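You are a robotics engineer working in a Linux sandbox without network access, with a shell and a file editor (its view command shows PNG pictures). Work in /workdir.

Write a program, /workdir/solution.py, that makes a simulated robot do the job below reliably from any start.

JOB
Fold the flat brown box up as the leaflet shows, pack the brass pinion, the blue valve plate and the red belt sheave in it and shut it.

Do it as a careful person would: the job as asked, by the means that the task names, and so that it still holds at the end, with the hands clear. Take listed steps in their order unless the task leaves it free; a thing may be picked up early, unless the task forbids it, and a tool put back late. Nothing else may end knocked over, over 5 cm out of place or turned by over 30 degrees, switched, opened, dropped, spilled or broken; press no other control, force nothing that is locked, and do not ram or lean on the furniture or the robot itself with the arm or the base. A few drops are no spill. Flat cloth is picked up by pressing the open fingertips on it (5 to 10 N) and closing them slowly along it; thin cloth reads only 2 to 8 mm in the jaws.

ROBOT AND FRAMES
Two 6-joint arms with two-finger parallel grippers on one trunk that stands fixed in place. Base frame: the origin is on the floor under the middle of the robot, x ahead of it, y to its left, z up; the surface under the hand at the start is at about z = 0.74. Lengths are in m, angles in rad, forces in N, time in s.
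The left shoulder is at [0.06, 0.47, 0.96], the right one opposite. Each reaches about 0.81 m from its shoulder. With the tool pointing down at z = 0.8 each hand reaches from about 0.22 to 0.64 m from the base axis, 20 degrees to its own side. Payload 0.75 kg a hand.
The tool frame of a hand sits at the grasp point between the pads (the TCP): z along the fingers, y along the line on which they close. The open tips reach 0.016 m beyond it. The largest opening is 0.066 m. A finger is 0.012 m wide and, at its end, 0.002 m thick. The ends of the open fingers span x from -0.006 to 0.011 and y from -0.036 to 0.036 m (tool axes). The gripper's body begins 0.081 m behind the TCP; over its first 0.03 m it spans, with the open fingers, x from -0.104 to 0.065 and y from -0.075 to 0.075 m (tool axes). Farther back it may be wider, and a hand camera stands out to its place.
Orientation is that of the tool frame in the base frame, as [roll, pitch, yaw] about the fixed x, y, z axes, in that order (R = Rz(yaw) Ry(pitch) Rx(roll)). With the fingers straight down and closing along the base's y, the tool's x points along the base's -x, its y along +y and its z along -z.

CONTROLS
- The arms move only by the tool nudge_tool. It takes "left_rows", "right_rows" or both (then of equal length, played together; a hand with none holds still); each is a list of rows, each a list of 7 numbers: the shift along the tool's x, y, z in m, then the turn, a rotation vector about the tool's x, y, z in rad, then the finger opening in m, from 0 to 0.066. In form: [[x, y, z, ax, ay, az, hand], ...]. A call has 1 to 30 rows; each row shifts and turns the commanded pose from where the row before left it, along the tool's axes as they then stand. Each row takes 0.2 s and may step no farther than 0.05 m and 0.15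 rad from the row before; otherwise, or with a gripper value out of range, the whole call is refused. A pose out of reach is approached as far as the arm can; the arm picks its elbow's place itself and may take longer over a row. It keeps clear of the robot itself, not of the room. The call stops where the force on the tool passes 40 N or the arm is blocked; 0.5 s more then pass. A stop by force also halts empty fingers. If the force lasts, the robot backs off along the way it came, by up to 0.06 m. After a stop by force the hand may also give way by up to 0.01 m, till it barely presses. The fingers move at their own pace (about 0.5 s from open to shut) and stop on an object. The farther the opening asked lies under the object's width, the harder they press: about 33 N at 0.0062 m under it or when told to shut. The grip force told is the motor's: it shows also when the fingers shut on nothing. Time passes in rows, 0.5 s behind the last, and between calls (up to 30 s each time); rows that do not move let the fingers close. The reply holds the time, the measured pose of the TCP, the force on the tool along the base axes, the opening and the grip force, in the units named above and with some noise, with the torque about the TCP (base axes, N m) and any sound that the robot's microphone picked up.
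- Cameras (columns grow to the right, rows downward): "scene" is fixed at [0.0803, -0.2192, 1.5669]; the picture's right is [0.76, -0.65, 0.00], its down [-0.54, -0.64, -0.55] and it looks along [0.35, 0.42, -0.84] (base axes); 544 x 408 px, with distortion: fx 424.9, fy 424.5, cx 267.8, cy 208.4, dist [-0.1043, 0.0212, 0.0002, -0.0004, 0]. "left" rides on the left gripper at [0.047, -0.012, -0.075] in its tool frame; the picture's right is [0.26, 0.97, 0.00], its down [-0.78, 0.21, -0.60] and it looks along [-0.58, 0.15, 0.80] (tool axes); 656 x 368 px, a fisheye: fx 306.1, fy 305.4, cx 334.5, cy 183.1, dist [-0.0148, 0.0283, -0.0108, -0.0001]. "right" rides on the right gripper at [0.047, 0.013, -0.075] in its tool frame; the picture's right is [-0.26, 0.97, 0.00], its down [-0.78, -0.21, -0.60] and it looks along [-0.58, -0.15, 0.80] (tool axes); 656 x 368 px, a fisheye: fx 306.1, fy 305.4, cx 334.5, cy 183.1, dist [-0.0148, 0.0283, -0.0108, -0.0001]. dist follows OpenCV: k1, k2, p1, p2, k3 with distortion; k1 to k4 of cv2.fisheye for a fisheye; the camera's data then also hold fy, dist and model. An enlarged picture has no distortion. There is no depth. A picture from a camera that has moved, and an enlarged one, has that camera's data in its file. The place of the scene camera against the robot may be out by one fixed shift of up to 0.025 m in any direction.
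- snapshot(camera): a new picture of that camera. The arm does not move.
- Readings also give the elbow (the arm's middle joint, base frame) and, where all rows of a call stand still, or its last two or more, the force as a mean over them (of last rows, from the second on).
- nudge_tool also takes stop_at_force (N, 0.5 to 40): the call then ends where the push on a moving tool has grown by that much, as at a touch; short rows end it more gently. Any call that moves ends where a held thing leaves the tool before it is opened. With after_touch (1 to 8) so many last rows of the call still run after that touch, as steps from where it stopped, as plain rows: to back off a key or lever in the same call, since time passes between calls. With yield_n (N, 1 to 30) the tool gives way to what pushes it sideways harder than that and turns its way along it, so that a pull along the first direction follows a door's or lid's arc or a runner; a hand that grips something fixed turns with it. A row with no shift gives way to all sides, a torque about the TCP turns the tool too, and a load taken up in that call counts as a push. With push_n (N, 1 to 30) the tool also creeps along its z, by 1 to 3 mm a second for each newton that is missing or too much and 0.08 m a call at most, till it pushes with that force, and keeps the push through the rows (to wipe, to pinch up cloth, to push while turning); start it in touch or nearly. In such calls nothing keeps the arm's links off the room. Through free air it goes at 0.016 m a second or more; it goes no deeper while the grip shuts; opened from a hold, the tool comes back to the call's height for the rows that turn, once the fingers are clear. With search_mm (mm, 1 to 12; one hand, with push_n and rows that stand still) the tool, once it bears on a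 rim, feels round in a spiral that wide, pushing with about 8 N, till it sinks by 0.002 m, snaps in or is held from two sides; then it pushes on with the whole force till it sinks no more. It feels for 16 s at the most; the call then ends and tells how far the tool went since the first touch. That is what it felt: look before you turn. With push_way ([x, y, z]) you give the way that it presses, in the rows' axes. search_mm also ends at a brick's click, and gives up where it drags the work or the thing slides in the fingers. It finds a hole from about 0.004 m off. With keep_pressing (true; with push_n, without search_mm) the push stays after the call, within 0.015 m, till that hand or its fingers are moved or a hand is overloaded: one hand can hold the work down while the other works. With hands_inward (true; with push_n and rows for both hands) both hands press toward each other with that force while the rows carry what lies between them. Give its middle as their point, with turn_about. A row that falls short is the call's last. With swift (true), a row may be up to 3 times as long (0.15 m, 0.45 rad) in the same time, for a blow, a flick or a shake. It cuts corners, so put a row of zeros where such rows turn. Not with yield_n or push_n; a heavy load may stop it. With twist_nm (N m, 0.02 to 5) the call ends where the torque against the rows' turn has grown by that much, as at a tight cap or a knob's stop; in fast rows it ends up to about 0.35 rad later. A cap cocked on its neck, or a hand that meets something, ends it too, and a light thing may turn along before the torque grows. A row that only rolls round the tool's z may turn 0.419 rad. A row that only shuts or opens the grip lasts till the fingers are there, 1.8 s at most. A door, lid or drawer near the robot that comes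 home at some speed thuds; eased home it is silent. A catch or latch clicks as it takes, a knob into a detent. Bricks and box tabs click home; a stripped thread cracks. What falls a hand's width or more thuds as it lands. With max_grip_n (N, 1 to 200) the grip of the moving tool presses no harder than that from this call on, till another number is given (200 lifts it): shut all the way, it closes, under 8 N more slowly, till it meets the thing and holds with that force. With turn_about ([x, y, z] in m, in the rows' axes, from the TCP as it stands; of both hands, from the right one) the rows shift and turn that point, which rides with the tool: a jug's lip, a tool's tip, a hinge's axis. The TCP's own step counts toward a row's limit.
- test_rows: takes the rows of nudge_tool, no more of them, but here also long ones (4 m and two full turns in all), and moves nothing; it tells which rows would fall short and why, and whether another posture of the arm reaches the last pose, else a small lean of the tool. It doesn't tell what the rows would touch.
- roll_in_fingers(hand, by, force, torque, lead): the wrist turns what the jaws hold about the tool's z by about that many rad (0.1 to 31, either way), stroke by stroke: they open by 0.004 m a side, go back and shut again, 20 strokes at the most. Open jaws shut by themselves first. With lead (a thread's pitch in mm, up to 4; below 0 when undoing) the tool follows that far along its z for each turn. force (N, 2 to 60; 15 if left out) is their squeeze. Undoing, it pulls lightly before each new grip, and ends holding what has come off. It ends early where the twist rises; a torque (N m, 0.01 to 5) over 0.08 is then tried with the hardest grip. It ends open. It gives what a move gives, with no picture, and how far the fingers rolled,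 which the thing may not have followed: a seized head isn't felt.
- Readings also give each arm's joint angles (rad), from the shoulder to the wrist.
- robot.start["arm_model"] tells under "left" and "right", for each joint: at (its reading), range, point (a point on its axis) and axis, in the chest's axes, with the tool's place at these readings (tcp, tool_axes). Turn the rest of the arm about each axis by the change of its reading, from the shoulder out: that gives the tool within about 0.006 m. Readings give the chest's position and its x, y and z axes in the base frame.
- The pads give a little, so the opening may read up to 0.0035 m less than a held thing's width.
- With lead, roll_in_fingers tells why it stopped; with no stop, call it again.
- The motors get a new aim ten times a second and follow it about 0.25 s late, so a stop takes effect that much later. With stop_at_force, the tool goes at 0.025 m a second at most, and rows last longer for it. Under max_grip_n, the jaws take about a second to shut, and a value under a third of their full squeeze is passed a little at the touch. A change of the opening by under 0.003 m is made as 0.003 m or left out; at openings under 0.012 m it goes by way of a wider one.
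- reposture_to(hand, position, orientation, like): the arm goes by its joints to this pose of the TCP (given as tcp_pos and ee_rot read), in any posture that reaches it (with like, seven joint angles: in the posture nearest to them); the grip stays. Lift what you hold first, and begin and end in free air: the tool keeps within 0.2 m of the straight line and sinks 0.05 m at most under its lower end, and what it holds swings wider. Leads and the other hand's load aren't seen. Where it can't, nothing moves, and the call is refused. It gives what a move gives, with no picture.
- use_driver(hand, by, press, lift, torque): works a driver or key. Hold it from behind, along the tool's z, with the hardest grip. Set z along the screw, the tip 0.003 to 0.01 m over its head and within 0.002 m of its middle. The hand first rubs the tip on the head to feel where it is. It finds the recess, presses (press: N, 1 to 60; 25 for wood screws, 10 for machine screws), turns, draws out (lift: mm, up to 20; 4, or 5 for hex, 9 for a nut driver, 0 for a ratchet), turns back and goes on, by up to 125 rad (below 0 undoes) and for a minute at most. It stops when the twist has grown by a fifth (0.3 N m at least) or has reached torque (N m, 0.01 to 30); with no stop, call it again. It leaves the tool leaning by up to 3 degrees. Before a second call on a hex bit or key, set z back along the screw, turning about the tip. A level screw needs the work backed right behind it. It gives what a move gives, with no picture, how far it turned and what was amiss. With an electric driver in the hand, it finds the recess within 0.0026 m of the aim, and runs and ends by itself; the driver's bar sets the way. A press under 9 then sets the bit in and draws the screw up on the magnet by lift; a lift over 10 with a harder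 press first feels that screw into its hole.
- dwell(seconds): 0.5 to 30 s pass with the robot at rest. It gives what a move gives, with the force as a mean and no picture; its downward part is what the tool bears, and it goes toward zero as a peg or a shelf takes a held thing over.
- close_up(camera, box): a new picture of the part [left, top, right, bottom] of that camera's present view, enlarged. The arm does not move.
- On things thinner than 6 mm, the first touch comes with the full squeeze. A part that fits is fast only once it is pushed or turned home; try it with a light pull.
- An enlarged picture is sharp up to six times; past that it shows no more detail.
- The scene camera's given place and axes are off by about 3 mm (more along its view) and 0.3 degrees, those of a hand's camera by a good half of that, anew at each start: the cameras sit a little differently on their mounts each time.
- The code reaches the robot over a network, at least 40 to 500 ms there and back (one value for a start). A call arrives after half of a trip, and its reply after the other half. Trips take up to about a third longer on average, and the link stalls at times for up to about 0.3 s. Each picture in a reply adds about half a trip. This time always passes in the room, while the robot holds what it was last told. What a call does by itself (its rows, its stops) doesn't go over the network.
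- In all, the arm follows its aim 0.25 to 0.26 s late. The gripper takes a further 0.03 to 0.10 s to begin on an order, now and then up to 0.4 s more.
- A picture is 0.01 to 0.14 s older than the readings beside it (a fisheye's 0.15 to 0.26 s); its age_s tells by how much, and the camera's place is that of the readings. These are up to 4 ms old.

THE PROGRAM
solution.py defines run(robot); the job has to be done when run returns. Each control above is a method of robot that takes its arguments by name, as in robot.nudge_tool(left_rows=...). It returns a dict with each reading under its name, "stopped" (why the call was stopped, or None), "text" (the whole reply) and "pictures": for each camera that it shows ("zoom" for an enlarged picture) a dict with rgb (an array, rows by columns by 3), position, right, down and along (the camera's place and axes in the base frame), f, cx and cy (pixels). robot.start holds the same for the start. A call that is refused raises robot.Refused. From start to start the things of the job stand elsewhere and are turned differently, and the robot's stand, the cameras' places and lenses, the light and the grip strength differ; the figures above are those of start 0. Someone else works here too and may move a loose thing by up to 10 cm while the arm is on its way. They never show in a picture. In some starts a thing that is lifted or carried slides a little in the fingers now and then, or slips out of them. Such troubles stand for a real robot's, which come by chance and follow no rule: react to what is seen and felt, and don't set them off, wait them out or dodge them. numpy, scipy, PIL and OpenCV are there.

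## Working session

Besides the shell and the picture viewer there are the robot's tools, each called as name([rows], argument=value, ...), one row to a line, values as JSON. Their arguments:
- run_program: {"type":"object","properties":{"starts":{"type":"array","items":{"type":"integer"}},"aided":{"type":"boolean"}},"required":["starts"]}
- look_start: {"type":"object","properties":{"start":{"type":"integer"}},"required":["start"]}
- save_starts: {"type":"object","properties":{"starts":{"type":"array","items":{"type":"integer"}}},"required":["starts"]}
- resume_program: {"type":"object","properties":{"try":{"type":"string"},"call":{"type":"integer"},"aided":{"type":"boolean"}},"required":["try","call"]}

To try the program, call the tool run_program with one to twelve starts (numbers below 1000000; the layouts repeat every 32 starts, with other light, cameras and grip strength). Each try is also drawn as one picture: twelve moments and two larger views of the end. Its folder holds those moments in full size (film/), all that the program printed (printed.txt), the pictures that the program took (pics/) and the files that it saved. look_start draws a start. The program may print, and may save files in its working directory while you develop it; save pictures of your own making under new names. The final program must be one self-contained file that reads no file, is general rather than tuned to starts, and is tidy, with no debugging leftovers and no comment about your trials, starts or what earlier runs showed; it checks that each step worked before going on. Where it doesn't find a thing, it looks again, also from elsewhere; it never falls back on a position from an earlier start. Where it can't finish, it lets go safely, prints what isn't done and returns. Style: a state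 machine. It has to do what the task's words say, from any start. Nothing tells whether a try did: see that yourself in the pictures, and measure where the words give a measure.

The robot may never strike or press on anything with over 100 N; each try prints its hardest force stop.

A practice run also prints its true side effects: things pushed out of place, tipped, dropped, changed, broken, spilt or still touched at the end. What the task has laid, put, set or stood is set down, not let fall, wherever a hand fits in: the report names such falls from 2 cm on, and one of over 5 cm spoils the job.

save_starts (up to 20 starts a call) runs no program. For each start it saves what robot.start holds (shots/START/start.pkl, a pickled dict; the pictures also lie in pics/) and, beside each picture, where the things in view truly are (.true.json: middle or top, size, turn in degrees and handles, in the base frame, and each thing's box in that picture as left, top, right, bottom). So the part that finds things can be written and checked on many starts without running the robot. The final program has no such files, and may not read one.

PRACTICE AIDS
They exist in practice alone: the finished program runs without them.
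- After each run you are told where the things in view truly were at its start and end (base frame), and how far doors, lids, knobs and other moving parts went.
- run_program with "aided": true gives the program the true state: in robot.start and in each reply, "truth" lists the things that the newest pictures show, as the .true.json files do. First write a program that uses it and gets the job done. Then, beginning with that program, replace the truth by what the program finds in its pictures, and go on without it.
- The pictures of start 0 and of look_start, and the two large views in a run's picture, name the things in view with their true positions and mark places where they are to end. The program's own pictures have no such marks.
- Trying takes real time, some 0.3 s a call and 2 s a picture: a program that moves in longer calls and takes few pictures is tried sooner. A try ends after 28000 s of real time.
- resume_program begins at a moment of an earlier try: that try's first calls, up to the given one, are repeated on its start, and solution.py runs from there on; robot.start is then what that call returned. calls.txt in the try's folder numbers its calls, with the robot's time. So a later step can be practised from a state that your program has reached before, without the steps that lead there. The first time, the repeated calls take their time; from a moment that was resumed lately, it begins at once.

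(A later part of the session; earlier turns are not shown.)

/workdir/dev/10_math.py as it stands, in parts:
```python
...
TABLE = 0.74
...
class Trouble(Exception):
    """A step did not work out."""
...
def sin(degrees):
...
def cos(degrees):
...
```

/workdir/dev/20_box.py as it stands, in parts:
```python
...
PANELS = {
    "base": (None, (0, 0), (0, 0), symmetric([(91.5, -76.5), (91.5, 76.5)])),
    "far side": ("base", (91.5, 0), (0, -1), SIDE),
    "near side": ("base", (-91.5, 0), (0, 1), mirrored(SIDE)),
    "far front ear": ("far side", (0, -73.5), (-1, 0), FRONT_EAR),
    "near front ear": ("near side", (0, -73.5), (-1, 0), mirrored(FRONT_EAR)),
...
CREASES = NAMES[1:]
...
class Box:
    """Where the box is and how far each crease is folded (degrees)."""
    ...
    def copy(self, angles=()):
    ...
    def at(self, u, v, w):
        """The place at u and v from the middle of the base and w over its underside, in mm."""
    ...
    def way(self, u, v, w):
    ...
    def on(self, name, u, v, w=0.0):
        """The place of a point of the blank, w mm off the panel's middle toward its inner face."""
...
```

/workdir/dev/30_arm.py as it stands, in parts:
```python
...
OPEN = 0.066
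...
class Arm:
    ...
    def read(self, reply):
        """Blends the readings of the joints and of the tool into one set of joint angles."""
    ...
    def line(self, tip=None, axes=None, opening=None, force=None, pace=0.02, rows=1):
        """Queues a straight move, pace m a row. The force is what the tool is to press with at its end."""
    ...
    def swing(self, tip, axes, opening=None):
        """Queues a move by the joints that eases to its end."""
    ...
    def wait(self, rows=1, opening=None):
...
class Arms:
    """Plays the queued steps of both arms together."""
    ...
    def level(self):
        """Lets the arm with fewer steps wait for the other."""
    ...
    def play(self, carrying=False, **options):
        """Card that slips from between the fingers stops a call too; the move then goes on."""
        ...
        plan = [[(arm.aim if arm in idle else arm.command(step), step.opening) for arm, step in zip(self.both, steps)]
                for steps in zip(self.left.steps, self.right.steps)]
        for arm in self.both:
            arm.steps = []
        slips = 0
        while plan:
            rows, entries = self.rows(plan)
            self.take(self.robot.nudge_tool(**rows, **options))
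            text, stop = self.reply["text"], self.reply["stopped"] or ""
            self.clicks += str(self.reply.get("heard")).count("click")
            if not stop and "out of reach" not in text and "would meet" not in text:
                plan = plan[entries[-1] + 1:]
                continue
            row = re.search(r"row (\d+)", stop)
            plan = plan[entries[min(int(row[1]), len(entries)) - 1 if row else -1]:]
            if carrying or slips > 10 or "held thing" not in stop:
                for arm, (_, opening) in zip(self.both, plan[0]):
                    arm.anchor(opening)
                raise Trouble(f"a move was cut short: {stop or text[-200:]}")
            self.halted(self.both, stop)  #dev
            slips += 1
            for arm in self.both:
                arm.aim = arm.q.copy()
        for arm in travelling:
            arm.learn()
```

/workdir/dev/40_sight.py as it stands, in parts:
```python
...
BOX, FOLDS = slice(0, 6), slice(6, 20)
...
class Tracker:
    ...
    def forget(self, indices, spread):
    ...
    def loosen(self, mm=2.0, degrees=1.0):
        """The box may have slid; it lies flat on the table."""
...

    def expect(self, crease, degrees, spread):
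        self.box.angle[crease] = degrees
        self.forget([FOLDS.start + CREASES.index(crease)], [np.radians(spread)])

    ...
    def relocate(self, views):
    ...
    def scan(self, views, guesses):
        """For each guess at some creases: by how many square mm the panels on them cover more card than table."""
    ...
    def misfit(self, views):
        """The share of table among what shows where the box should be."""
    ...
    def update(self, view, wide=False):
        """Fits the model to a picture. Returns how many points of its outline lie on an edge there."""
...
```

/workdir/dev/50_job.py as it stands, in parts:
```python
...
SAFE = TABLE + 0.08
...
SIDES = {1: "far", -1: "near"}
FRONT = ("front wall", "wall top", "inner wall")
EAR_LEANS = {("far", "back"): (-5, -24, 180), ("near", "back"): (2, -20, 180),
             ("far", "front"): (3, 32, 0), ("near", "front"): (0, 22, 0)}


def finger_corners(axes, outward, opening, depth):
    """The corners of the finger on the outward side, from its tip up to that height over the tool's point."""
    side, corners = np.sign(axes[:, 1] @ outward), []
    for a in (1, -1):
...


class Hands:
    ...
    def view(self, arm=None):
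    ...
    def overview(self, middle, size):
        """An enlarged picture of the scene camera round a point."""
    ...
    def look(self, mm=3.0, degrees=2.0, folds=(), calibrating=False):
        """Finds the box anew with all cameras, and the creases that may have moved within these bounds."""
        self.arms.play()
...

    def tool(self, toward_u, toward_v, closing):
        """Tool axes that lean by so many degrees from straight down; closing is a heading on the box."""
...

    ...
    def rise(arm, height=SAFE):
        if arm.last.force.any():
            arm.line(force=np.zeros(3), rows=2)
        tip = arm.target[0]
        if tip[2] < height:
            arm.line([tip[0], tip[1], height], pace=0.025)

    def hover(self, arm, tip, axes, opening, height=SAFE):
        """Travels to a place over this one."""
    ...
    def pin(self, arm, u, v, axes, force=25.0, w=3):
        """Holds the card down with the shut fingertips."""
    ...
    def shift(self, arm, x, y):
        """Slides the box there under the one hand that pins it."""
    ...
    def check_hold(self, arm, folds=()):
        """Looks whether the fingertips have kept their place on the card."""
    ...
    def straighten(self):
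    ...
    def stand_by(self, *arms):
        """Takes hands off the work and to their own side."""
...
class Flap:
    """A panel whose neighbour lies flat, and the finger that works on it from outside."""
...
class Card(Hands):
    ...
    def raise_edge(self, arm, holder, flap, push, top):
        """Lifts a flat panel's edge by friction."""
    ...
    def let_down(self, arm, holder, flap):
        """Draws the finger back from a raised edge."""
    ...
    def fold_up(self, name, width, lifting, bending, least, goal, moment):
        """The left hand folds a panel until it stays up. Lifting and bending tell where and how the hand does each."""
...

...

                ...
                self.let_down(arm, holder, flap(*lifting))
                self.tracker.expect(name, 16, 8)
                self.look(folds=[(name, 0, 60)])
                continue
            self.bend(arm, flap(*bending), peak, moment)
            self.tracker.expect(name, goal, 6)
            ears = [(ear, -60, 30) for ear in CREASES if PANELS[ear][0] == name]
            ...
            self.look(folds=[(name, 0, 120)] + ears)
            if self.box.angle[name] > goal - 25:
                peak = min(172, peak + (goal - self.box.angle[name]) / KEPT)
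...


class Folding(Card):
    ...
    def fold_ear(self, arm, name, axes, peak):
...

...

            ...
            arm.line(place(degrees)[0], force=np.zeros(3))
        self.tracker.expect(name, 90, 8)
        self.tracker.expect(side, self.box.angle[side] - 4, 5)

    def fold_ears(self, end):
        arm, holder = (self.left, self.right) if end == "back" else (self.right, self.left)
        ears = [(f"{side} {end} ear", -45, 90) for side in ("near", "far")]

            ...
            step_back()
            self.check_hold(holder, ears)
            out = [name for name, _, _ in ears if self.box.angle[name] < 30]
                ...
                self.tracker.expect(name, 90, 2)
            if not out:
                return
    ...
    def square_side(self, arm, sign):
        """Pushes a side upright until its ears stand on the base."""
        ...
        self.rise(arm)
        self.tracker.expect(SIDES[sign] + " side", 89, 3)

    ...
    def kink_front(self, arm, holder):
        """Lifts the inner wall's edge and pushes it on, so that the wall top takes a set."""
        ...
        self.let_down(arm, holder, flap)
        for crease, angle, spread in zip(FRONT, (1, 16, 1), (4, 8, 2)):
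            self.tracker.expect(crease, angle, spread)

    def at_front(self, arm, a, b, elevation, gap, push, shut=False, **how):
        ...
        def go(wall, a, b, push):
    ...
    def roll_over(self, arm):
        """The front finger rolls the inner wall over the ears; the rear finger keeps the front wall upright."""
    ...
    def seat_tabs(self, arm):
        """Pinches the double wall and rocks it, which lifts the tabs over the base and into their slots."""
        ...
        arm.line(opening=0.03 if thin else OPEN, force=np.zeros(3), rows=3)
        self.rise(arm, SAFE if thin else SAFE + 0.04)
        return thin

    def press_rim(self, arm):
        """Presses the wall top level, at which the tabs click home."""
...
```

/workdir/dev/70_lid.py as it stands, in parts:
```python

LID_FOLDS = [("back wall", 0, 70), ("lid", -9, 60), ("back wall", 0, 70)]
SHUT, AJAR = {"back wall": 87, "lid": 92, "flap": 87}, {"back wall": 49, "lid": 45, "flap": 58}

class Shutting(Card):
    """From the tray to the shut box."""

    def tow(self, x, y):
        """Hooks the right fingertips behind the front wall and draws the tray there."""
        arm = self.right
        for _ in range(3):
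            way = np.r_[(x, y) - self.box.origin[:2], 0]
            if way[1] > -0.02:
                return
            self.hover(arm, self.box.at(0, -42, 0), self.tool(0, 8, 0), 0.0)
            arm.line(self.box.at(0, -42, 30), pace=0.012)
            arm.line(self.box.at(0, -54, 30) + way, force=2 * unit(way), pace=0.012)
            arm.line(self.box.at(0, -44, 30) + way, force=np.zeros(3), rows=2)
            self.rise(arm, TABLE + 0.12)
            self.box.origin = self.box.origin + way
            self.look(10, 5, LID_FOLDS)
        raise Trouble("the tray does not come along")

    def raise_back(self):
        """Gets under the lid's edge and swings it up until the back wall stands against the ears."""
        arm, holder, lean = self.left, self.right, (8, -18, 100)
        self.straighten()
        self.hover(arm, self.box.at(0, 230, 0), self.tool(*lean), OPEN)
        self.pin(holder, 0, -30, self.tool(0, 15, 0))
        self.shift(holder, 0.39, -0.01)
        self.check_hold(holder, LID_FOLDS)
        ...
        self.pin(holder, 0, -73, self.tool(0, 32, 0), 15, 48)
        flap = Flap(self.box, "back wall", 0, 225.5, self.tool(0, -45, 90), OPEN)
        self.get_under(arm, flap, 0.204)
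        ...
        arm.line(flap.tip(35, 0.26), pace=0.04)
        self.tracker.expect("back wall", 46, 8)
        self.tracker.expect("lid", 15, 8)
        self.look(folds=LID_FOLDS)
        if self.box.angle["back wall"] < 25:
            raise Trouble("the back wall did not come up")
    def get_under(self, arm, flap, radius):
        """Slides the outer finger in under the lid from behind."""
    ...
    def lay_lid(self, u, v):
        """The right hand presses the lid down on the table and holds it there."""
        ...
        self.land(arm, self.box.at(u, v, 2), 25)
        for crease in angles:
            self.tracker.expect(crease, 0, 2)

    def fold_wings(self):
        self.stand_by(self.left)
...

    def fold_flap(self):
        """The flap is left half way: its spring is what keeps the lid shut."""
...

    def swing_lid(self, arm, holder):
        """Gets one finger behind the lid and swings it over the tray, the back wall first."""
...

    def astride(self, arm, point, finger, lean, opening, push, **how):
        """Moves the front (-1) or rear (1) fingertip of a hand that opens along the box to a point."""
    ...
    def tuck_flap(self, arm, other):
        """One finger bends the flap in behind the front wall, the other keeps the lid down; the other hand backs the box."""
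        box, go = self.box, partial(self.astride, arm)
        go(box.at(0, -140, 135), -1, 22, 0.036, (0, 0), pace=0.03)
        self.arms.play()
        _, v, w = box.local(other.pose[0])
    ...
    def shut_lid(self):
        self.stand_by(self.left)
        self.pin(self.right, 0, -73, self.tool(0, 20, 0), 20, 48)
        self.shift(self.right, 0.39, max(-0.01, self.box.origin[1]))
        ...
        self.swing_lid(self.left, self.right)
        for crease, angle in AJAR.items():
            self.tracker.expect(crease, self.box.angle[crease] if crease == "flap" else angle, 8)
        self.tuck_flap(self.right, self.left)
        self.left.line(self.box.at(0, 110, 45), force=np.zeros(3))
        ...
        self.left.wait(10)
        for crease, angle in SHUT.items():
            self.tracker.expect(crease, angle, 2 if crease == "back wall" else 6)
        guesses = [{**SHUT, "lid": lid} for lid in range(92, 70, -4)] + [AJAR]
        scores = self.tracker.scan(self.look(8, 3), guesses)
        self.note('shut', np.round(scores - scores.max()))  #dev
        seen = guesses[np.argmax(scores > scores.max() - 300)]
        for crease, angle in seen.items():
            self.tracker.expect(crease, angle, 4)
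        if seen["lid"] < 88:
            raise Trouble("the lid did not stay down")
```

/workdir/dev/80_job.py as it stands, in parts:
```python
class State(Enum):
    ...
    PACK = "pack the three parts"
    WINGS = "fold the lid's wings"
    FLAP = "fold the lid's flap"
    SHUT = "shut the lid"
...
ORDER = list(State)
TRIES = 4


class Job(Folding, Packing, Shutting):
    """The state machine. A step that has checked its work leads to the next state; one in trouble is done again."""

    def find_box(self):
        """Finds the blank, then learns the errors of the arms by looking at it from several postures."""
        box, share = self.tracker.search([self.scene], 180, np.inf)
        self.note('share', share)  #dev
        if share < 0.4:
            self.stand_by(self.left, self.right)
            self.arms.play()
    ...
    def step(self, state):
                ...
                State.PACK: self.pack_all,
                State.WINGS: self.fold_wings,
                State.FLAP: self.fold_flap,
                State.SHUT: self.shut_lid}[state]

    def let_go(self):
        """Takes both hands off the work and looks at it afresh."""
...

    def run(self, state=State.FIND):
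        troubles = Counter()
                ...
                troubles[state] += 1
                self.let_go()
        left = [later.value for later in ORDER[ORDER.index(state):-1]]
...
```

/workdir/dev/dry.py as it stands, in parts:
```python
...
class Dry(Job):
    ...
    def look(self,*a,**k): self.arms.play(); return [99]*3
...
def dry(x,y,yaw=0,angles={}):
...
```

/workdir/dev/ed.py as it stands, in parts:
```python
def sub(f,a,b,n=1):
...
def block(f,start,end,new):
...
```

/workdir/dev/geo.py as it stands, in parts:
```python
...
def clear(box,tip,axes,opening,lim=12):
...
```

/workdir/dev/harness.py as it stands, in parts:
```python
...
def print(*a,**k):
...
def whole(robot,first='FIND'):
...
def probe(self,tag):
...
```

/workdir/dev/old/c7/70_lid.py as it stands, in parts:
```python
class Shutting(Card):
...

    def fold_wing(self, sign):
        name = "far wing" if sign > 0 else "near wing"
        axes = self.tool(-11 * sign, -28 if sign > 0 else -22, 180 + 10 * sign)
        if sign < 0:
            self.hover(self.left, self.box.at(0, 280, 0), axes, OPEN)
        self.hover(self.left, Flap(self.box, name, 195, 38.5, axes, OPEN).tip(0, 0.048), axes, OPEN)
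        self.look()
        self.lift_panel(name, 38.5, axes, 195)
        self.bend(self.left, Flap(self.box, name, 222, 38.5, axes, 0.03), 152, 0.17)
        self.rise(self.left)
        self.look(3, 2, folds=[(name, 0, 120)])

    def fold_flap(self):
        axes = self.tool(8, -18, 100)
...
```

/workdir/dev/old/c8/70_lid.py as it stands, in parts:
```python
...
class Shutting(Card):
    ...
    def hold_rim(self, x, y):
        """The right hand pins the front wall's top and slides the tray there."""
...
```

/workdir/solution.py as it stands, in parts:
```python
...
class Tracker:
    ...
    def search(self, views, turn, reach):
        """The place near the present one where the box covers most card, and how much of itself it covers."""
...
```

```bash
cd /workdir && python3 - <<'E'
exec(open('dev/ed.py').read())
f='dev/70_lid.py'
block(f,'    def tow(self, x, y):','    def raise_back(self):','''    def tow(self, x, y):
        """Takes the front wall between the right fingers and slides the tray there, square to the robot."""
        arm, goal = self.right, Box(x, y)
        for _ in range(4):
            if np.linalg.norm(self.box.origin - goal.origin) < 0.015 and abs(self.box.yaw) < 0.07:
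                return
            self.hover(arm, self.box.at(0, -73, 0), self.tool(8, 0, 90), 0.05)
            self.look(folds=LID_FOLDS)
            arm.line(self.box.at(0, -73, 62), self.tool(8, 0, 90))
            arm.line(self.box.at(0, -73, 30), pace=0.012)
            arm.wait(5, 0.004)
            self.arms.play()
            self.probe('wall')  #dev
            if 0.006 < arm.opening < 0.013:
                self.box.origin, self.box.axes = goal.origin.copy(), goal.axes
                arm.line(self.box.at(0, -73, 30), self.tool(8, 0, 90), pace=0.01)
                arm.wait(2)
            arm.wait(3, 0.05)
            self.rise(arm, TABLE + 0.1)
            self.look(8, 4, LID_FOLDS)
        raise Trouble("the tray does not come along")

''')
block(f,'    def fold_wings(self):','    def fold_flap(self):','''    def fold_wing(self, sign):
        lean = (-11 * sign, -28 if sign > 0 else -22, 180 + 10 * sign)
        self.stand_by(self.left)
        self.release_lid()
        self.tow(0.39 if sign > 0 else 0.435, -0.11)
        self.lay_lid(0, 140)
        self.hover(self.left, self.box.at(0, 280, 0), self.tool(*lean), OPEN)
        self.arms.level()
        self.hover(self.left, self.box.at(100 * sign, 195, 0), self.tool(*lean), OPEN)
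        self.check_hold(self.right)
        self.fold_up(SIDES[sign] + " wing", 38.5, (195, lean, OPEN), (222, lean, 0.03), 86, 91, 0.13)

''')
sub(f,"        self.release_lid()\n","")
block(f,'    def swing_lid(self, arm, holder):','    def astride(','''    def swing_lid(self, arm):
        """Gets one finger behind the lid and swings it over the tray, the back wall first."""
        box = self.box
        flap = Flap(box, "back wall", 0, 225.5, self.tool(0, -45, 90), OPEN)
        back, first = box.angle["back wall"], box.angle["back wall"] + box.angle["lid"]
        if first < 40:
            self.get_under(arm, flap, 0.169)
        else:
            arm.swing(box.on("lid", 0, 243, -40) - flap.finger, flap.axes, OPEN)
        for total in np.linspace(first, 150, int((150 - first) / 5)):
            wall = np.interp(total, (first, max(120, first + 40)), (back, 90))
            spot = box.copy({"back wall": wall, "lid": total - wall}).on("lid", 0, 243, -1.5)
            arm.line(spot - flap.finger, force=box.way(0, -sin(total), cos(total)), pace=0.03)
            if total > 80 and len(arm.steps) > 2: self.probe(f'sw {total:.0f}')  #dev
        self.probe('sw end')  #dev
        arm.line(spot, opening=0.0, rows=4)
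        self.probe('sw shut')  #dev
        arm.line(box.copy({"back wall": 90, "lid": 61}).on("lid", 0, 225, -1.5), self.tool(0, -60, 90))
        self.probe('sw slid')  #dev
        self.arms.level()

''')
sub(f,'''        go(box.at(0, -140, 135), -1, 22, 0.036, (0, 0), pace=0.03)
''','''        arm.line(force=np.zeros(3), rows=2)
        arm.line(box.at(0, -85, 58), pace=0.008)
        arm.line(box.at(0, -150, 80), pace=0.03)
        go(box.at(0, -165, 125), -1, 22, 0.036, (0, 0), pace=0.03)
        go(box.at(0, -140, 135), -1, 22, 0.036, (0, 0))
''')
block(f,'''        self.pin(self.right, 0, -73, self.tool(0, 20, 0), 20, 48)''','''        for crease, angle in AJAR''','''        self.tow(0.39, -0.01)
        self.pin(self.right, 0, -71, self.tool(0, 55, 90), 15, 48)
        self.check_hold(self.right, LID_FOLDS)
        self.swing_lid(self.left)
''')
f='dev/80_job.py'
sub(f,'''    WINGS = "fold the lid's wings"
''','''    FAR_WING = "fold the lid's far wing"
    NEAR_WING = "fold the lid's near wing"
''')
sub(f,'''                State.WINGS: self.fold_wings,
''','''                State.FAR_WING: partial(self.fold_wing, 1),
                State.NEAR_WING: partial(self.fold_wing, -1),
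''')
E
cat dev/ed.py
cat > /tmp/w.py <<'E'
exec(open('/workdir/dev/dry.py').read())
TR={c:90 for c in CREASES[:9]}
j=dry(0.435,-0.11,0,{**TR,'far wing':90,'near wing':90,'flap':54})
j.stand_by(j.left); j.lay_lid(-25,178); j.arms.play()
j.box.angle.update({'back wall':4,'lid':4})
_p=Arms.play
def p(s,**k):
    _p(s,**k)
    if s.right.opening==0.004: s.right.opening=0.009
Arms.play=p
j.tow(0.39,-0.01); j.pin(j.right, 0, -71, j.tool(0, 55, 90), 15, 48); j.arms.play()
j.swing_lid(j.left); j.arms.play()
for L,F in ((40,54),(50,54),(61,54),(66,45),(70,45)):
    print(L,F,clear(j.box.copy({'back wall':90,'lid':L,'flap':F}),*j.right.target,0,25))
j.box.angle.update({'back wall':90,'lid':61})
j.tuck_flap(j.right,j.left); j.arms.play()
E
python3 /tmp/w.py | sed 's/dq [0-9.]* //g' | cut -c1-230
```

```text
def sub(f,a,b,n=1):
    f='/workdir/dev/'+f; s=open(f).read(); assert s.count(a)>=1,(f,a); open(f,'w').write(s.replace(a,b) if n==0 else s.replace(a,b,n))
def block(f,start,end,new):
    f='/workdir/dev/'+f; s=open(f).read(); i=s.index(start); j=s.index(end,i) if end else len(s); open(f,'w').write(s[:i]+new+s[j:])
                             n= 26 gap=153@1 l: body 289 table@12 q3 1.22 q5 1.22 x 9.00..0.00 q456 [0.  1.2 1.1] | r: body 22 nBE@21 q3 0.93 q5 0.82 x 0.33..0.49 q456 [0.4 0.8 2.3]
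p                            n= 29 gap=170@5 l: body 289 table@0 q3 1.90 q5 1.22 x 9.00..0.00 q456 [0.  1.2 1.1] | r: body 22 nBE@0 q3 0.93 q5 0.82 x 0.34..0.57 q456 [ 1.4  0.9 -0.8]Traceback (most recent call last):
  File "<stdin>", line 3, in <module>
  File "<string>", line 4, in block
FileNotFoundError: [Errno 2] No such file or directory: '/workdir/dev/dev/70_lid.py'
Traceback (most recent call last):
  File "/tmp/w.py", line 12, in <module>
    j.swing_lid(j.left); j.arms.play()
    ~~~~~~~~~~~^^^^^^^^
TypeError: Shutting.swing_lid() missing 1 required positional argument: 'holder'
```

```bash
cd /workdir && python3 - <<'E'
exec(open('dev/ed.py').read())
f='70_lid.py'
block(f,'    def tow(self, x, y):','    def raise_back(self):','''    def tow(self, x, y):
        """Takes the front wall between the right fingers and slides the tray there, square to the robot."""
        arm, goal = self.right, Box(x, y)
        for _ in range(4):
            if np.linalg.norm(self.box.origin - goal.origin) < 0.015 and abs(self.box.yaw) < 0.07:
                return
            self.hover(arm, self.box.at(0, -73, 0), self.tool(8, 0, 90), 0.05)
            self.look(folds=LID_FOLDS)
            arm.line(self.box.at(0, -73, 62), self.tool(8, 0, 90))
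            arm.line(self.box.at(0, -73, 30), pace=0.012)
            arm.wait(5, 0.004)
            self.arms.play()
            self.probe('wall')  #dev
            if 0.006 < arm.opening < 0.013:
                self.box.origin, self.box.axes = goal.origin.copy(), goal.axes
                arm.line(self.box.at(0, -73, 30), self.tool(8, 0, 90), pace=0.01)
                arm.wait(2)
            arm.wait(3, 0.05)
            self.rise(arm, TABLE + 0.1)
            self.look(8, 4, LID_FOLDS)
        raise Trouble("the tray does not come along")

''')
block(f,'    def fold_wings(self):','    def fold_flap(self):','''    def fold_wing(self, sign):
        lean = (-11 * sign, -28 if sign > 0 else -22, 180 + 10 * sign)
        self.stand_by(self.left)
        self.tow(0.39 if sign > 0 else 0.435, -0.11)
        self.lay_lid(0, 140)
        self.hover(self.left, self.box.at(0, 280, 0), self.tool(*lean), OPEN)
        self.arms.level()
        self.hover(self.left, self.box.at(100 * sign, 195, 0), self.tool(*lean), OPEN)
        self.check_hold(self.right)
        self.fold_up(SIDES[sign] + " wing", 38.5, (195, lean, OPEN), (222, lean, 0.03), 86, 91, 0.13)

''')
block(f,'    def swing_lid(self, arm, holder):','    def astride(','''    def swing_lid(self, arm):
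        """Gets one finger behind the lid and swings it over the tray, the back wall first."""
        box = self.box
        flap = Flap(box, "back wall", 0, 225.5, self.tool(0, -45, 90), OPEN)
        back, first = box.angle["back wall"], box.angle["back wall"] + box.angle["lid"]
        if first < 40:
            self.get_under(arm, flap, 0.169)
        else:
            arm.swing(box.on("lid", 0, 243, -40) - flap.finger, flap.axes, OPEN)
        for total in np.linspace(first, 150, int((150 - first) / 5)):
            wall = np.interp(total, (first, max(120, first + 40)), (back, 90))
            spot = box.copy({"back wall": wall, "lid": total - wall}).on("lid", 0, 243, -1.5)
            arm.line(spot - flap.finger, force=box.way(0, -sin(total), cos(total)), pace=0.03)
            if total > 80 and len(arm.steps) > 2: self.probe(f'sw {total:.0f}')  #dev
        self.probe('sw end')  #dev
        arm.line(spot, opening=0.0, rows=4)
        self.probe('sw shut')  #dev
        arm.line(box.copy({"back wall": 90, "lid": 61}).on("lid", 0, 225, -1.5), self.tool(0, -60, 90))
        self.probe('sw slid')  #dev
        self.arms.level()

''')
sub(f,'''        go(box.at(0, -140, 135), -1, 22, 0.036, (0, 0), pace=0.03)
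''','''        arm.line(force=np.zeros(3), rows=2)
        arm.line(box.at(0, -85, 58), pace=0.008)
        arm.line(box.at(0, -150, 80), pace=0.03)
        go(box.at(0, -165, 125), -1, 22, 0.036, (0, 0), pace=0.03)
        go(box.at(0, -140, 135), -1, 22, 0.036, (0, 0))
''')
block(f,'''        self.pin(self.right, 0, -73, self.tool(0, 20, 0), 20, 48)''','''        for crease, angle in AJAR''','''        self.tow(0.39, -0.01)
        self.pin(self.right, 0, -71, self.tool(0, 55, 90), 15, 48)
        self.check_hold(self.right, LID_FOLDS)
        self.swing_lid(self.left)
''')
f='80_job.py'
sub(f,'''    WINGS = "fold the lid's wings"
''','''    FAR_WING = "fold the lid's far wing"
    NEAR_WING = "fold the lid's near wing"
''')
sub(f,'''                State.WINGS: self.fold_wings,
''','''                State.FAR_WING: partial(self.fold_wing, 1),
                State.NEAR_WING: partial(self.fold_wing, -1),
''')
E
python3 /tmp/w.py | sed 's/dq [0-9.]* //g' | cut -c1-230
```

```text
                             n= 26 gap=153@1 l: body 289 table@12 q3 1.22 q5 1.22 x 9.00..0.00 q456 [0.  1.2 1.1] | r: body 22 nBE@21 q3 0.93 q5 0.82 x 0.33..0.49 q456 [0.4 0.8 2.3]
p/tow                        n= 21 gap=170@5 l: body 289 table@0 q3 1.90 q5 1.22 x 9.00..0.00 q456 [0.  1.2 1.1] | r: body 22 nBE@0 q3 0.93 q5 0.82 x 0.34..0.49 q456 [-0.1  0.9  0.8]
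p/tow                        n=  9 gap=352@0 l: body 289 table@0 q3 1.90 q5 1.22 x 9.00..0.00 q456 [0.  1.2 1.1] | r: body 62 WT@3 q3 1.64 q5 0.78 x 0.36..0.49 q456 [-0.1  0.8  0.8]
p/tow                        n= 19 gap=242@18 l: body 289 table@0 q3 1.90 q5 1.22 x 9.00..0.00 q456 [0.  1.2 1.1] | r: body 62 FW@10 q3 1.40 q5 0.79 x 0.31..0.48 q456 [-0.1  1.1  1. ]
p                            n= 20 gap=251@0 l: body 289 table@0 q3 1.90 q5 1.22 x 9.00..0.00 q456 [0.  1.2 1.1] | r: body 42 table@16 q3 1.44 q5 0.76 x 0.30..0.51 q456 [ 1.6  0.8 -0.8]
p                            n= 64 gap=30@55 l: body 27 FL@27 q3 1.35 q5 0.61 x 0.33..0.51 q456 [-1.6  0.7  0.6] | r: body 42 table@0 q3 1.91 q5 0.77 x 0.33..0.51 q456 [ 1.6  0.8 -0.8]
40 54 f+:FW=2 f+:WT=-1 f+:IW=1 f-:FW=-1 f-:WT=-1 f-:IW=1
50 54 f+:FW=2 f+:WT=-1 f+:IW=1 f-:FW=-1 f-:WT=-1 f-:IW=1
61 54 f+:FW=2 f+:WT=-1 f+:IW=1 f+:FL=17 f-:FW=-1 f-:WT=-1 f-:IW=1
66 45 f+:FW=2 f+:WT=-1 f+:IW=1 f+:FL=7 f-:FW=-1 f-:WT=-1 f-:IW=1
70 45 f+:FW=2 f+:WT=-1 f+:IW=1 f+:FL=-1 f-:FW=-1 f-:WT=-1 f-:IW=1 f-:FL=17
p/tuck_flap                  n= 15 gap=75@0 l: body 47 BW@0 q3 1.65 q5 0.69 x 0.33..0.51 q456 [-1.6  0.7  0.6] | r: body 42 table@0 q3 1.73 q5 0.72 x 0.33..0.51 q456 [0.4 0.9 0.4]
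p                            n= 60 gap=24@11 l: body 47 BW@0 q3 1.65 q5 0.61 x 0.33..0.51 q456 [-1.4  0.6  0.5] | r: body 19 L@52 q3 1.21 q5 0.81 x 0.33..0.42 q456 [0.1 1.  0.8]
```

```bash
cd /workdir && dev/mk runs/082_start0/state_256_SHUT.pkl <<'E'
PROBE=True; TRIES=1
def run(robot): whole(robot,'SHUT')
E
```

```text
(no output)
```

resume_program(try="082_start0", call=256, aided=true)

```text
start 0: the program ran to its end; ended at 588 s after 34 calls; force stops 0; side effects: none; picture: runs/083_start0/film.png
truly, at the start (base frame, m): flat brown box middle [0.436, 0.18, 0.741], turned 21.0 degrees; brass pinion middle [0.35, -0.041, 0.749], turned -85.0 degrees; flat brown box inside top [0.436, 0.182, 0.743], turned 21.0 degrees; blue valve plate middle [0.382, -0.143, 0.749], turned -67.0 degrees; red belt sheave middle [0.464, -0.098, 0.749], turned -1.0 degrees; flat brown box left side middle [0.33, 0.139, 0.741], turned to 0.0 degrees (shut 90.0, open 0.0); flat brown box left back ear middle [0.294, 0.231, 0.741], turned to 0.0 degrees (shut 90.0, open 0.0); flat brown box left front ear middle [0.366, 0.044, 0.741], turned to -0.0 degrees (shut 90.0, open 0.0); flat brown box back wall middle [0.401, 0.273, 0.741], turned to -0.0 degrees (shut 90.0, open 0.0); flat brown box front wall middle [0.472, 0.087, 0.741], turned to -0.0 degrees (shut 90.0, open 0.0); flat brown box wall top middle [0.481, 0.063, 0.741], turned to -0.0 degrees (shut 90.0, open 0.0); flat brown box left lid wing middle [0.269, 0.326, 0.741], turned to 0.0 degrees (shut 90.0, open 0.0); flat brown box inner wall middle [0.49, 0.039, 0.741], turned to 0.0 degrees (shut 90.0, open 0.0); flat brown box lid middle [0.367, 0.36, 0.741], turned to 0.0 degrees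 (shut 90.0, open 0.0); flat brown box right side middle [0.543, 0.221, 0.741], turned to 0.0 degrees (shut 90.0, open 0.0); flat brown box right back ear middle [0.507, 0.313, 0.741], turned to 0.0 degrees (shut 90.0, open 0.0)
truly, at the end (base frame, m): flat brown box middle [0.391, -0.012, 0.741], turned 0.0 degrees; flat brown box inside top [0.391, -0.011, 0.743], turned 0.0 degrees; flat brown box wall top middle [0.391, -0.086, 0.787], turned to 86.6 degrees (shut 90.0, open 0.0); flat brown box front wall middle [0.391, -0.089, 0.764], turned to 89.4 degrees (shut 90.0, open 0.0); flat brown box inner wall middle [0.391, -0.082, 0.765], turned to 92.5 degrees (shut 90.0, open 0.0); flat brown box lid flap middle [0.391, -0.078, 0.768], turned to 86.6 degrees (shut 90.0, open 0.0); flat brown box lid middle [0.391, -0.005, 0.786], turned to 92.9 degrees (shut 90.0, open 0.0); flat brown box left lid wing middle [0.304, -0.008, 0.769], turned to 89.4 degrees (shut 90.0, open 0.0); flat brown box left side middle [0.3, -0.012, 0.764], turned to 89.6 degrees (shut 90.0, open 0.0); flat brown box right lid wing middle [0.478, -0.009, 0.769], turned to 92.3 degrees (shut 90.0, open 0.0); flat brown box right side middle [0.482, -0.013, 0.764], turned to 91.6 degrees (shut 90.0, open 0.0); flat brown box back wall middle [0.392, 0.065, 0.764], turned to 87.2 degrees (shut 90.0, open 0.0); leaflet middle [0.734, 0.23, 0.873], turned -85.0 degrees
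truly, parts that move: flat brown box left side turns from 90 (shut) to 0 (open) degrees: 0 at the start, 0 to 150.9 on the way, 89.6 at the end; flat brown box left back ear turns from 90 (shut) to 0 (open) degrees: 0 at the start, -45.9 to 161.9 on the way, 89.4 at the end; flat brown box left front ear turns from 90 (shut) to 0 (open) degrees: -0 at the start, -46 to 163.7 on the way, 89.6 at the end; flat brown box back wall turns from 90 (shut) to 0 (open) degrees: -0 at the start, -0 to 90.5 on the way, 87.2 at the end; flat brown box front wall turns from 90 (shut) to 0 (open) degrees: -0 at the start, -0 to 89.8 on the way, 89.4 at the end; flat brown box wall top turns from 90 (shut) to 0 (open) degrees: -0 at the start, -0.1 to 96.4 on the way, 86.6 at the end; flat brown box left lid wing turns from 90 (shut) to 0 (open) degrees: 0 at the start, 0 to 155.5 on the way, 89.4 at the end; flat brown box inner wall turns from 90 (shut) to 0 (open) degrees: 0 at the start, -0.8 to 108.6 on the way, 92.5 at the end
The box is folded, packed and shut.
fS=92 nS=90 fFE=90 nFE=90 fBE=90 nBE=89 FW=89 WT=87 IW=92 BW=87 L=93 fW=92 nW=89 FL=87 real 1413
```

```bash
cd /workdir && dev/out 083 . 200
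```

```text
## call 256 SHUT real 1181
look 260 [489, 572, 66] m0.02 t=522 d[ 3 -1]0 @[0.414, -0.125]3 BW=3/4
   wall fS=92 nS=90 fFE=90 nFE=90 fBE=94 nBE=91 FW=90 WT=86 IW=94 BW=3 FL=54 @=[0.414, -0.124]3 | r [-2 -72 29] e[-2 1 -1] F[1 -1 5] g8.7
look 265 [443, 505, 107] m0.02 t=532 d[ 3 -1]0 @[0.391, -0.011]0 WT=85/83 L=0/5
look 269 [466, 504, 93] m0.01 t=540 d[ 3 -1]0 @[0.391, -0.011]0
   sw 82 L=17 fW=93 nW=90 @=[0.391, -0.011]0 | l [-1 94 182] e[-1 0 -2] F[-5 6 1] g66.0
   sw 98 L=19 | l [-2 52 185] e[-2 0 -3] F[-5 7 0] g66.0
   sw 113  | l [-2 11 178] e[-2 1 -4] F[-5 7 0] g66.0
   sw 129 L=38 | l [1 -20 160] e[1 2 -5] F[-6 8 2] g66.0
   sw 145 L=55 | l [1 -44 136] e[1 1 -5] F[-6 9 1] g66.0
   sw end L=60 | l [1 -49 128] e[1 2 -4] F[-6 9 3] g66.0
   sw shut L=63 | l [-1 -29 109] e[-1 -1 0] F[5 -6 -1] g0.0
   sw slid IW=92 BW=90 | l [-1 -13 94] e[-1 0 -4] F[1 -1 3] g0.0
   swung 63.1 fBE=92 | l [-1 -13 94] e[-1 0 -4] F[0 -1 4] g0.0 | r [-1 -123 142] e[-1 0 1] F[-5 -5 0] g36.0
   taken BW=88 L=66 FL=58 | l [-1 -13 93] e[-1 0 -5] F[0 -2 2] g0.0 | r [0 -50 106] e[0 1 1] F[0 -1 4] g36.2
   stop  | l [0 79 30] e[0 0 -2] F[-6 7 4] g0.0 | r [-1 -51 104] e[-1 0 -1] F[-2 -3 2] g36.2
   bent L=68 FL=104 | l [1 79 30] e[1 0 -2] F[0 6 -2] g0.0 | r [-1 -41 94] e[-1 2 1] F[-4 -12  2] g36.6
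   in L=79 FL=107 | l [2 79 30] e[2 0 -2] F[0 7 -2] g0.0 | r [-1 -45 65] e[-1 2 0] F[-1 -4 4] g36.6
   free fBE=90 nBE=89 BW=86 L=84 FL=91 | l [1 81 29] e[1 2 -3] F[2 -1 3] g0.0 | r [-1 -50 65] e[-1 2 1] F[-7 -7 3] g46.9
   down L=93 FL=87 | l [1 81 29] e[1 2 -3] F[2 -1 1] g0.0
look 290 [528, 686, 314] m0.00 t=588 d[ 3 -2]-0 @[0.391, -0.012]0 fBE=90/94 nBE=89/92 BW=87/87 L=93/90 FL=87/84(6)
   shut [     0.   -268.  -2013.  -3995.  -6111.  -8198. -64575.]
!! The box is folded, packed and shut.
!! fS=92 nS=90 fFE=90 nFE=90 fBE=90 nBE=89 FW=89 WT=87 IW=92 BW=87 L=93 fW=92 nW=89 FL=87 real 1413
```

```bash
cd /workdir && python3 - <<'E'
exec(open('dev/ed.py').read())
f='50_job.py'
sub(f,'''FRONT = ("front wall", "wall top", "inner wall")
''','''FRONT = ("front wall", "wall top", "inner wall")
FRONT_SHAPES = [dict(zip(FRONT, angles)) for angles in (
    (0, 0, 0), (1, 16, 1), (20, 20, 5), (45, 20, 5), (48, 45, 15), (50, 50, 42), (90, 88, 91))]
''')
sub(f,'''def finger_corners(''','''def sweep(crease, low, high):
    """Guesses at one crease."""
    return [{crease: angle} for angle in np.arange(low, high + 1, 3.0)]


def finger_corners(''')
block(f,'''        """Finds the box anew with all cameras''','''    def tool(self''','''        """Finds the box anew with all cameras. Folds holds lists of guesses at the creases that may have moved."""
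        self.arms.play()
        tracker, angles = self.tracker, self.box.angle
        views = [self.overview(self.box.at(0, 50, 20), 0.22 + mm / 300), self.view(self.left), self.view(self.right)]
        for guesses in folds:
            tracker.expect({crease: angles[crease] for crease in guesses[0]}, 20)
        self.misfit = tracker.misfit(views)  #dev
        if not calibrating and (mm > 15 or tracker.misfit(views) > 0.12):
            tracker.relocate(views)
        for _ in range(2):
            before = self.box.origin.copy()
            tracker.loosen(mm, degrees)
            for guesses in folds:
                apart = [sum(abs(guess[crease] - angles[crease]) for crease in guess) for guess in guesses]
                tracker.expect(guesses[np.argmax(tracker.scan(views, guesses) - apart)], 6)
            self.fits = [tracker.update(view, calibrating) for view in views]
            if not folds or np.linalg.norm(self.box.origin - before) < 0.004:
                break
        return views

''')
sub(f,'''                self.tracker.expect(name, 16, 8)
                self.look(folds=[(name, 0, 60)])''','''                self.box.angle[name] = 16
                self.look(folds=[sweep(name, 0, 60)])''')
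block(f,'''            self.tracker.expect(name, goal, 6)''','''            if self.box.angle[name] > goal - 25''','''            ears = [ear for ear in CREASES if PANELS[ear][0] == name]
            self.box.angle.update({name: goal, **dict.fromkeys(ears, -20)})
            self.look(folds=[sweep(name, 0, 120)] + [sweep(ear, -60, 30) for ear in ears])
''')
sub(f,'''        self.tracker.expect(name, 90, 8)
        self.tracker.expect(side, self.box.angle[side] - 4, 5)''','''        self.tracker.expect({name: 90, side: self.box.angle[side] - 4}, 5)''')
sub(f,'''        ears = [(f"{side} {end} ear", -45, 90) for side in ("near", "far")]''','''        ears = [f"{side} {end} ear" for side in ("near", "far")]''')
block(f,'''            self.check_hold(holder, ears)''','''            if not out:''','''            self.check_hold(holder, [sweep(ear, -45, 90) for ear in ears])
            out = [ear for ear in ears if self.box.angle[ear] < 30]
            self.tracker.expect({ear: 90 for ear in ears if ear not in out}, 2)
''')
sub(f,'''self.tracker.expect(SIDES[sign] + " side", 89, 3)''','''self.tracker.expect({SIDES[sign] + " side": 89}, 3)''')
sub(f,'''        for crease, angle, spread in zip(FRONT, (1, 16, 1), (4, 8, 2)):
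            self.tracker.expect(crease, angle, spread)
''','''        self.tracker.expect(FRONT_SHAPES[1], 3)
''')
block(f,'''    def press_rim(self, arm):''',None,'''    def lift_front(self, arm, holder):
        """Brings the inner wall's edge high enough for a finger to get under it."""
        lean = (8, 16, 80)
        self.hover(arm, self.box.at(0, -150, 100), self.tool(*lean), OPEN)
        self.look()
        for _ in range(5):
            if self.box.on("inner wall", 0, -172.5)[2] > TABLE + 0.009:
                return
            arm.line(self.box.at(0, -150, 30), self.tool(*lean))
            self.kink_front(arm, holder)
            self.look(folds=[sweep("wall top", 0, 60)])
        raise Trouble("the front wall's edge does not come up")

    def fold_front(self):
        arm, holder = self.right, self.left
        self.straighten()
        self.hover(arm, self.box.at(0, -130, 110), self.tool(*EAR_LEANS["near", "front"]), 0.036)
        self.pin(holder, 0, 38, self.tool(0, -30, 180))
        self.shift(holder, 0.385, 0.055)
        self.check_hold(holder)
        if self.box.angle["front wall"] < 30:
            for sign in SIDES:
                self.square_side(arm, sign)
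            self.lift_front(arm, holder)
        if self.box.angle["inner wall"] < 70:
            self.arms.clicks = 0
            (self.raise_front if self.box.angle["front wall"] < 30 else self.raise_curled)(arm)
            self.probe('upright')  #dev
            self.roll_over(arm)
        if not self.arms.clicks:
            self.seat_tabs(arm)
        self.look(folds=[FRONT_SHAPES[3:]])
        if self.box.angle["inner wall"] < 70:
            raise Trouble("the front wall has sprung back")
        self.tracker.expect(FRONT_SHAPES[-1], 1)
        self.pin(arm, 0, -71, self.tool(10, -2, 0), 20, 49)
        self.rise(arm)
        self.arms.play()
        self.probe('pressed')  #dev
        if not self.arms.clicks:
            raise Trouble("the front wall's tabs did not click home")
''')
sub(f,'''        self.rise(arm, SAFE if thin else SAFE + 0.04)
        return thin
''','''        self.rise(arm, SAFE + 0.04)
''')
sub('40_sight.py','''    def expect(self, crease, degrees, spread):
        self.box.angle[crease] = degrees
        self.forget([FOLDS.start + CREASES.index(crease)], [np.radians(spread)])''','''    def expect(self, angles, spread):
        """Sets creases to these angles, give or take so many degrees."""
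        self.box.angle.update(angles)
        self.forget([FOLDS.start + CREASES.index(crease) for crease in angles], np.radians(spread))''')
f='70_lid.py'
sub(f,'''LID_FOLDS = [("back wall", 0, 70), ("lid", -9, 60), ("back wall", 0, 70)]''','''LID_SHAPES = [{"back wall": wall, "lid": lid} for wall in range(0, 64, 9) for lid in range(0, 61, 5)]''')
sub(f,'LID_FOLDS','[LID_SHAPES]',0)
block(f,'''    def raise_back(self):''','''        flap = Flap(self.box, "back wall", 0, 225.5, self.tool(0, -45, 90), OPEN)''','''    def hold_rim(self):
        """The right hand holds the front wall down and leans out of the lid's way."""
        self.pin(self.right, 0, -71, self.tool(0, 55, 90), 15, 48)

    def lift_lid(self):
        """Brings the lid's edge high enough for a finger to get under it."""
        arm, holder, lean = self.left, self.right, (8, -18, 100)
        self.hover(arm, self.box.at(0, 230, 0), self.tool(*lean), OPEN)
        self.pin(holder, 0, -30, self.tool(0, 15, 0))
        self.check_hold(holder)
        for _ in range(4):
            flap = Flap(self.box, "back wall", 0, 225.5, self.tool(*lean), OPEN)
            self.raise_edge(arm, holder, flap, 11, 29)
            self.let_down(arm, holder, flap)
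            self.look(folds=[sweep("back wall", 0, 30)])
            if self.box.on("flap", 0, 302)[2] > TABLE + 0.014:
                return
        raise Trouble("the lid's edge does not come up")

    def raise_back(self):
        """Gets under the lid's edge and swings it up until the back wall stands against the ears."""
        arm = self.left
        self.stand_by(arm)
        self.tow(0.39, -0.01)
        if self.box.on("flap", 0, 302)[2] <= TABLE + 0.014:
            self.lift_lid()
        self.hold_rim()
''')
sub(f,'''        self.tracker.expect("back wall", 46, 8)
        self.tracker.expect("lid", 15, 8)
        self.look(folds=[LID_SHAPES])
        if self.box.angle["back wall"] < 25:''','''        self.arms.level()
        self.rise(self.right, TABLE + 0.12)
        self.box.angle.update({"back wall": 38, "lid": 12})
        self.look(folds=[LID_SHAPES])
        if self.box.angle["back wall"] + self.box.angle["lid"] < 35:''')
sub(f,'''        for crease in angles:
            self.tracker.expect(crease, 0, 2)''','''        self.tracker.expect(dict.fromkeys(angles, 0), 2)''')
sub(f,'''        self.pin(self.right, 0, -71, self.tool(0, 55, 90), 15, 48)
        self.check_hold''','''        self.hold_rim()
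        self.check_hold''')
sub(f,'''        for crease, angle in AJAR.items():
            self.tracker.expect(crease, self.box.angle[crease] if crease == "flap" else angle, 8)
''','')
sub(f,'''        for crease, angle in SHUT.items():
            self.tracker.expect(crease, angle, 2 if crease == "back wall" else 6)
''','''        self.box.angle.update(SHUT)
''')
sub(f,'self.tracker.scan(self.look(8, 3), guesses)','self.tracker.scan(self.look(8, 3, [[SHUT, AJAR]]), guesses)')
sub(f,'''        for crease, angle in seen.items():
            self.tracker.expect(crease, angle, 4)
''','''        self.tracker.expect(seen, 4)
''')
E
grep -n "expect(" dev/[1-8]*.py | cut -c1-150; sed -n '/def shut_lid/,$p' dev/70_lid.py
```

```text
dev/40_sight.py:112:    def expect(self, angles, spread):
dev/50_job.py:70:            tracker.expect({crease: angles[crease] for crease in guesses[0]}, 20)
dev/50_job.py:79:                tracker.expect(guesses[np.argmax(tracker.scan(views, guesses) - apart)], 6)
dev/50_job.py:344:        self.tracker.expect({name: 90, side: self.box.angle[side] - 4}, 5)
dev/50_job.py:365:            self.tracker.expect({ear: 90 for ear in ears if ear not in out}, 2)
dev/50_job.py:384:        self.tracker.expect({SIDES[sign] + " side": 89}, 3)
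dev/50_job.py:401:        self.tracker.expect(FRONT_SHAPES[1], 3)
dev/50_job.py:513:        self.tracker.expect(FRONT_SHAPES[-1], 1)
dev/70_lid.py:95:        self.tracker.expect(dict.fromkeys(angles, 0), 2)
dev/70_lid.py:205:        self.tracker.expect(seen, 4)
    def shut_lid(self):
        self.stand_by(self.left)
        self.tow(0.39, -0.01)
        self.hold_rim()
        self.check_hold(self.right, [LID_SHAPES])
        self.swing_lid(self.left)
        self.tuck_flap(self.right, self.left)
        self.left.line(self.box.at(0, 110, 45), force=np.zeros(3))
        self.stand_by(self.left, self.right)
        self.left.wait(10)
        self.box.angle.update(SHUT)
        guesses = [{**SHUT, "lid": lid} for lid in range(92, 70, -4)] + [AJAR]
        scores = self.tracker.scan(self.look(8, 3, [[SHUT, AJAR]]), guesses)
        self.note('shut', np.round(scores - scores.max()))  #dev
        seen = guesses[np.argmax(scores > scores.max() - 300)]
        self.tracker.expect(seen, 4)
        if seen["lid"] < 88:
            raise Trouble("the lid did not stay down")
```

```bash
cd /workdir && python3 - <<'E'
exec(open('dev/ed.py').read())
f='70_lid.py'
block(f,'LID_SHAPES = ','\n\nclass Shutting','''CLOSING = [{"back wall": 87, "lid": lid} for lid in range(92, 70, -4)]
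LID_SHAPES = CLOSING + [{"back wall": wall, "lid": lid} for wall in range(0, 64, 9) for lid in range(0, 61, 5)]
''')
block(f,'    def shut_lid(self):',None,'''    def shut_lid(self):
        self.stand_by(self.left)
        if self.box.angle["back wall"] < 75:
            self.tow(0.39, -0.01)
            self.hold_rim()
            self.check_hold(self.right, [LID_SHAPES])
            self.swing_lid(self.left)
            self.tuck_flap(self.right, self.left)
            self.left.line(self.box.at(0, 110, 45), force=np.zeros(3))
        else:
            self.pin(self.right, 0, -45, self.tool(8, 0, 90), 6, 46)
        self.stand_by(self.left, self.right)
        self.left.wait(10)
        self.tracker.expect({**CLOSING[0], "flap": 87}, 4)
        scores = self.tracker.scan(self.look(8, 3, [LID_SHAPES]), CLOSING)
        self.note('shut', np.round(scores - scores.max()))  #dev
        if self.box.angle["back wall"] < 75 or scores[:2].max() < scores.max() - 300:
            raise Trouble("the lid did not stay down")
''')
f='30_arm.py'
sub(f,'''            text, stop = self.reply["text"], self.reply["stopped"] or ""
''','''            barred = re.search(r".*(out of reach|would meet).*", self.reply["text"])
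            stop = self.reply["stopped"] or (barred[0] if barred else "")
''')
sub(f,'''if not stop and "out of reach" not in text and "would meet" not in text:''','if not stop:')
sub(f,'''{stop or text[-200:]}''','{stop}')
f='80_job.py'
sub(f,'''TRIES = 4
''','''TRIES = 4
# The creases that a state may leave anywhere when it is broken off
LOOSE = {State.FAR_SIDE: [sweep("far side", 0, 120)],
         State.NEAR_SIDE: [sweep("near side", 0, 120)],
         State.FRONT_WALL: [FRONT_SHAPES],
         State.BACK_WALL: [LID_SHAPES],
         State.PACK: [LID_SHAPES],
         State.FAR_WING: [LID_SHAPES, sweep("far wing", 0, 120)],
         State.NEAR_WING: [LID_SHAPES, sweep("near wing", 0, 120)],
         State.FLAP: [LID_SHAPES, sweep("flap", 0, 90)],
         State.SHUT: [LID_SHAPES, sweep("flap", 30, 90)]}
''')
block(f,'    def let_go(self):','    def run(self','''    def let_go(self, folds):
        """Takes both hands off the work and looks at it afresh."""
        for _ in range(3):
            with suppress(Trouble, self.robot.Refused):
                for arm in self.arms.both:
                    arm.steps = []
                    arm.line(opening=arm.opening + 0.014 * (arm.opening > 0.002), force=np.zeros(3), rows=4)
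                self.stand_by(self.left, self.right)
                self.look(20, 5, folds)
                return

''')
sub(f,'self.let_go()','self.let_go(LOOSE.get(state, ()))')
E
cat > dev/final <<'E'
#!/bin/bash
cd /workdir; (cat dev/[1-8]*.py | grep -v '#dev$' | sed 's/self.fits = \[tracker.update(view, calibrating) for view in views\]/for view in views:\n                tracker.update(view, calibrating)/'; printf '\n\ndef run(robot):\n    Job(robot).run()\n') > solution.py; python3 -m py_compile solution.py; wc -l solution.py; python3 -m pyflakes solution.py 2>&1 | head
E
chmod +x dev/final; dev/final; dev/mk <<'E'
PROBE=['peak','rolled','top','in']
def run(robot): whole(robot)
E
```

```text
1726 solution.py
python3.13: No module named pyflakes
```

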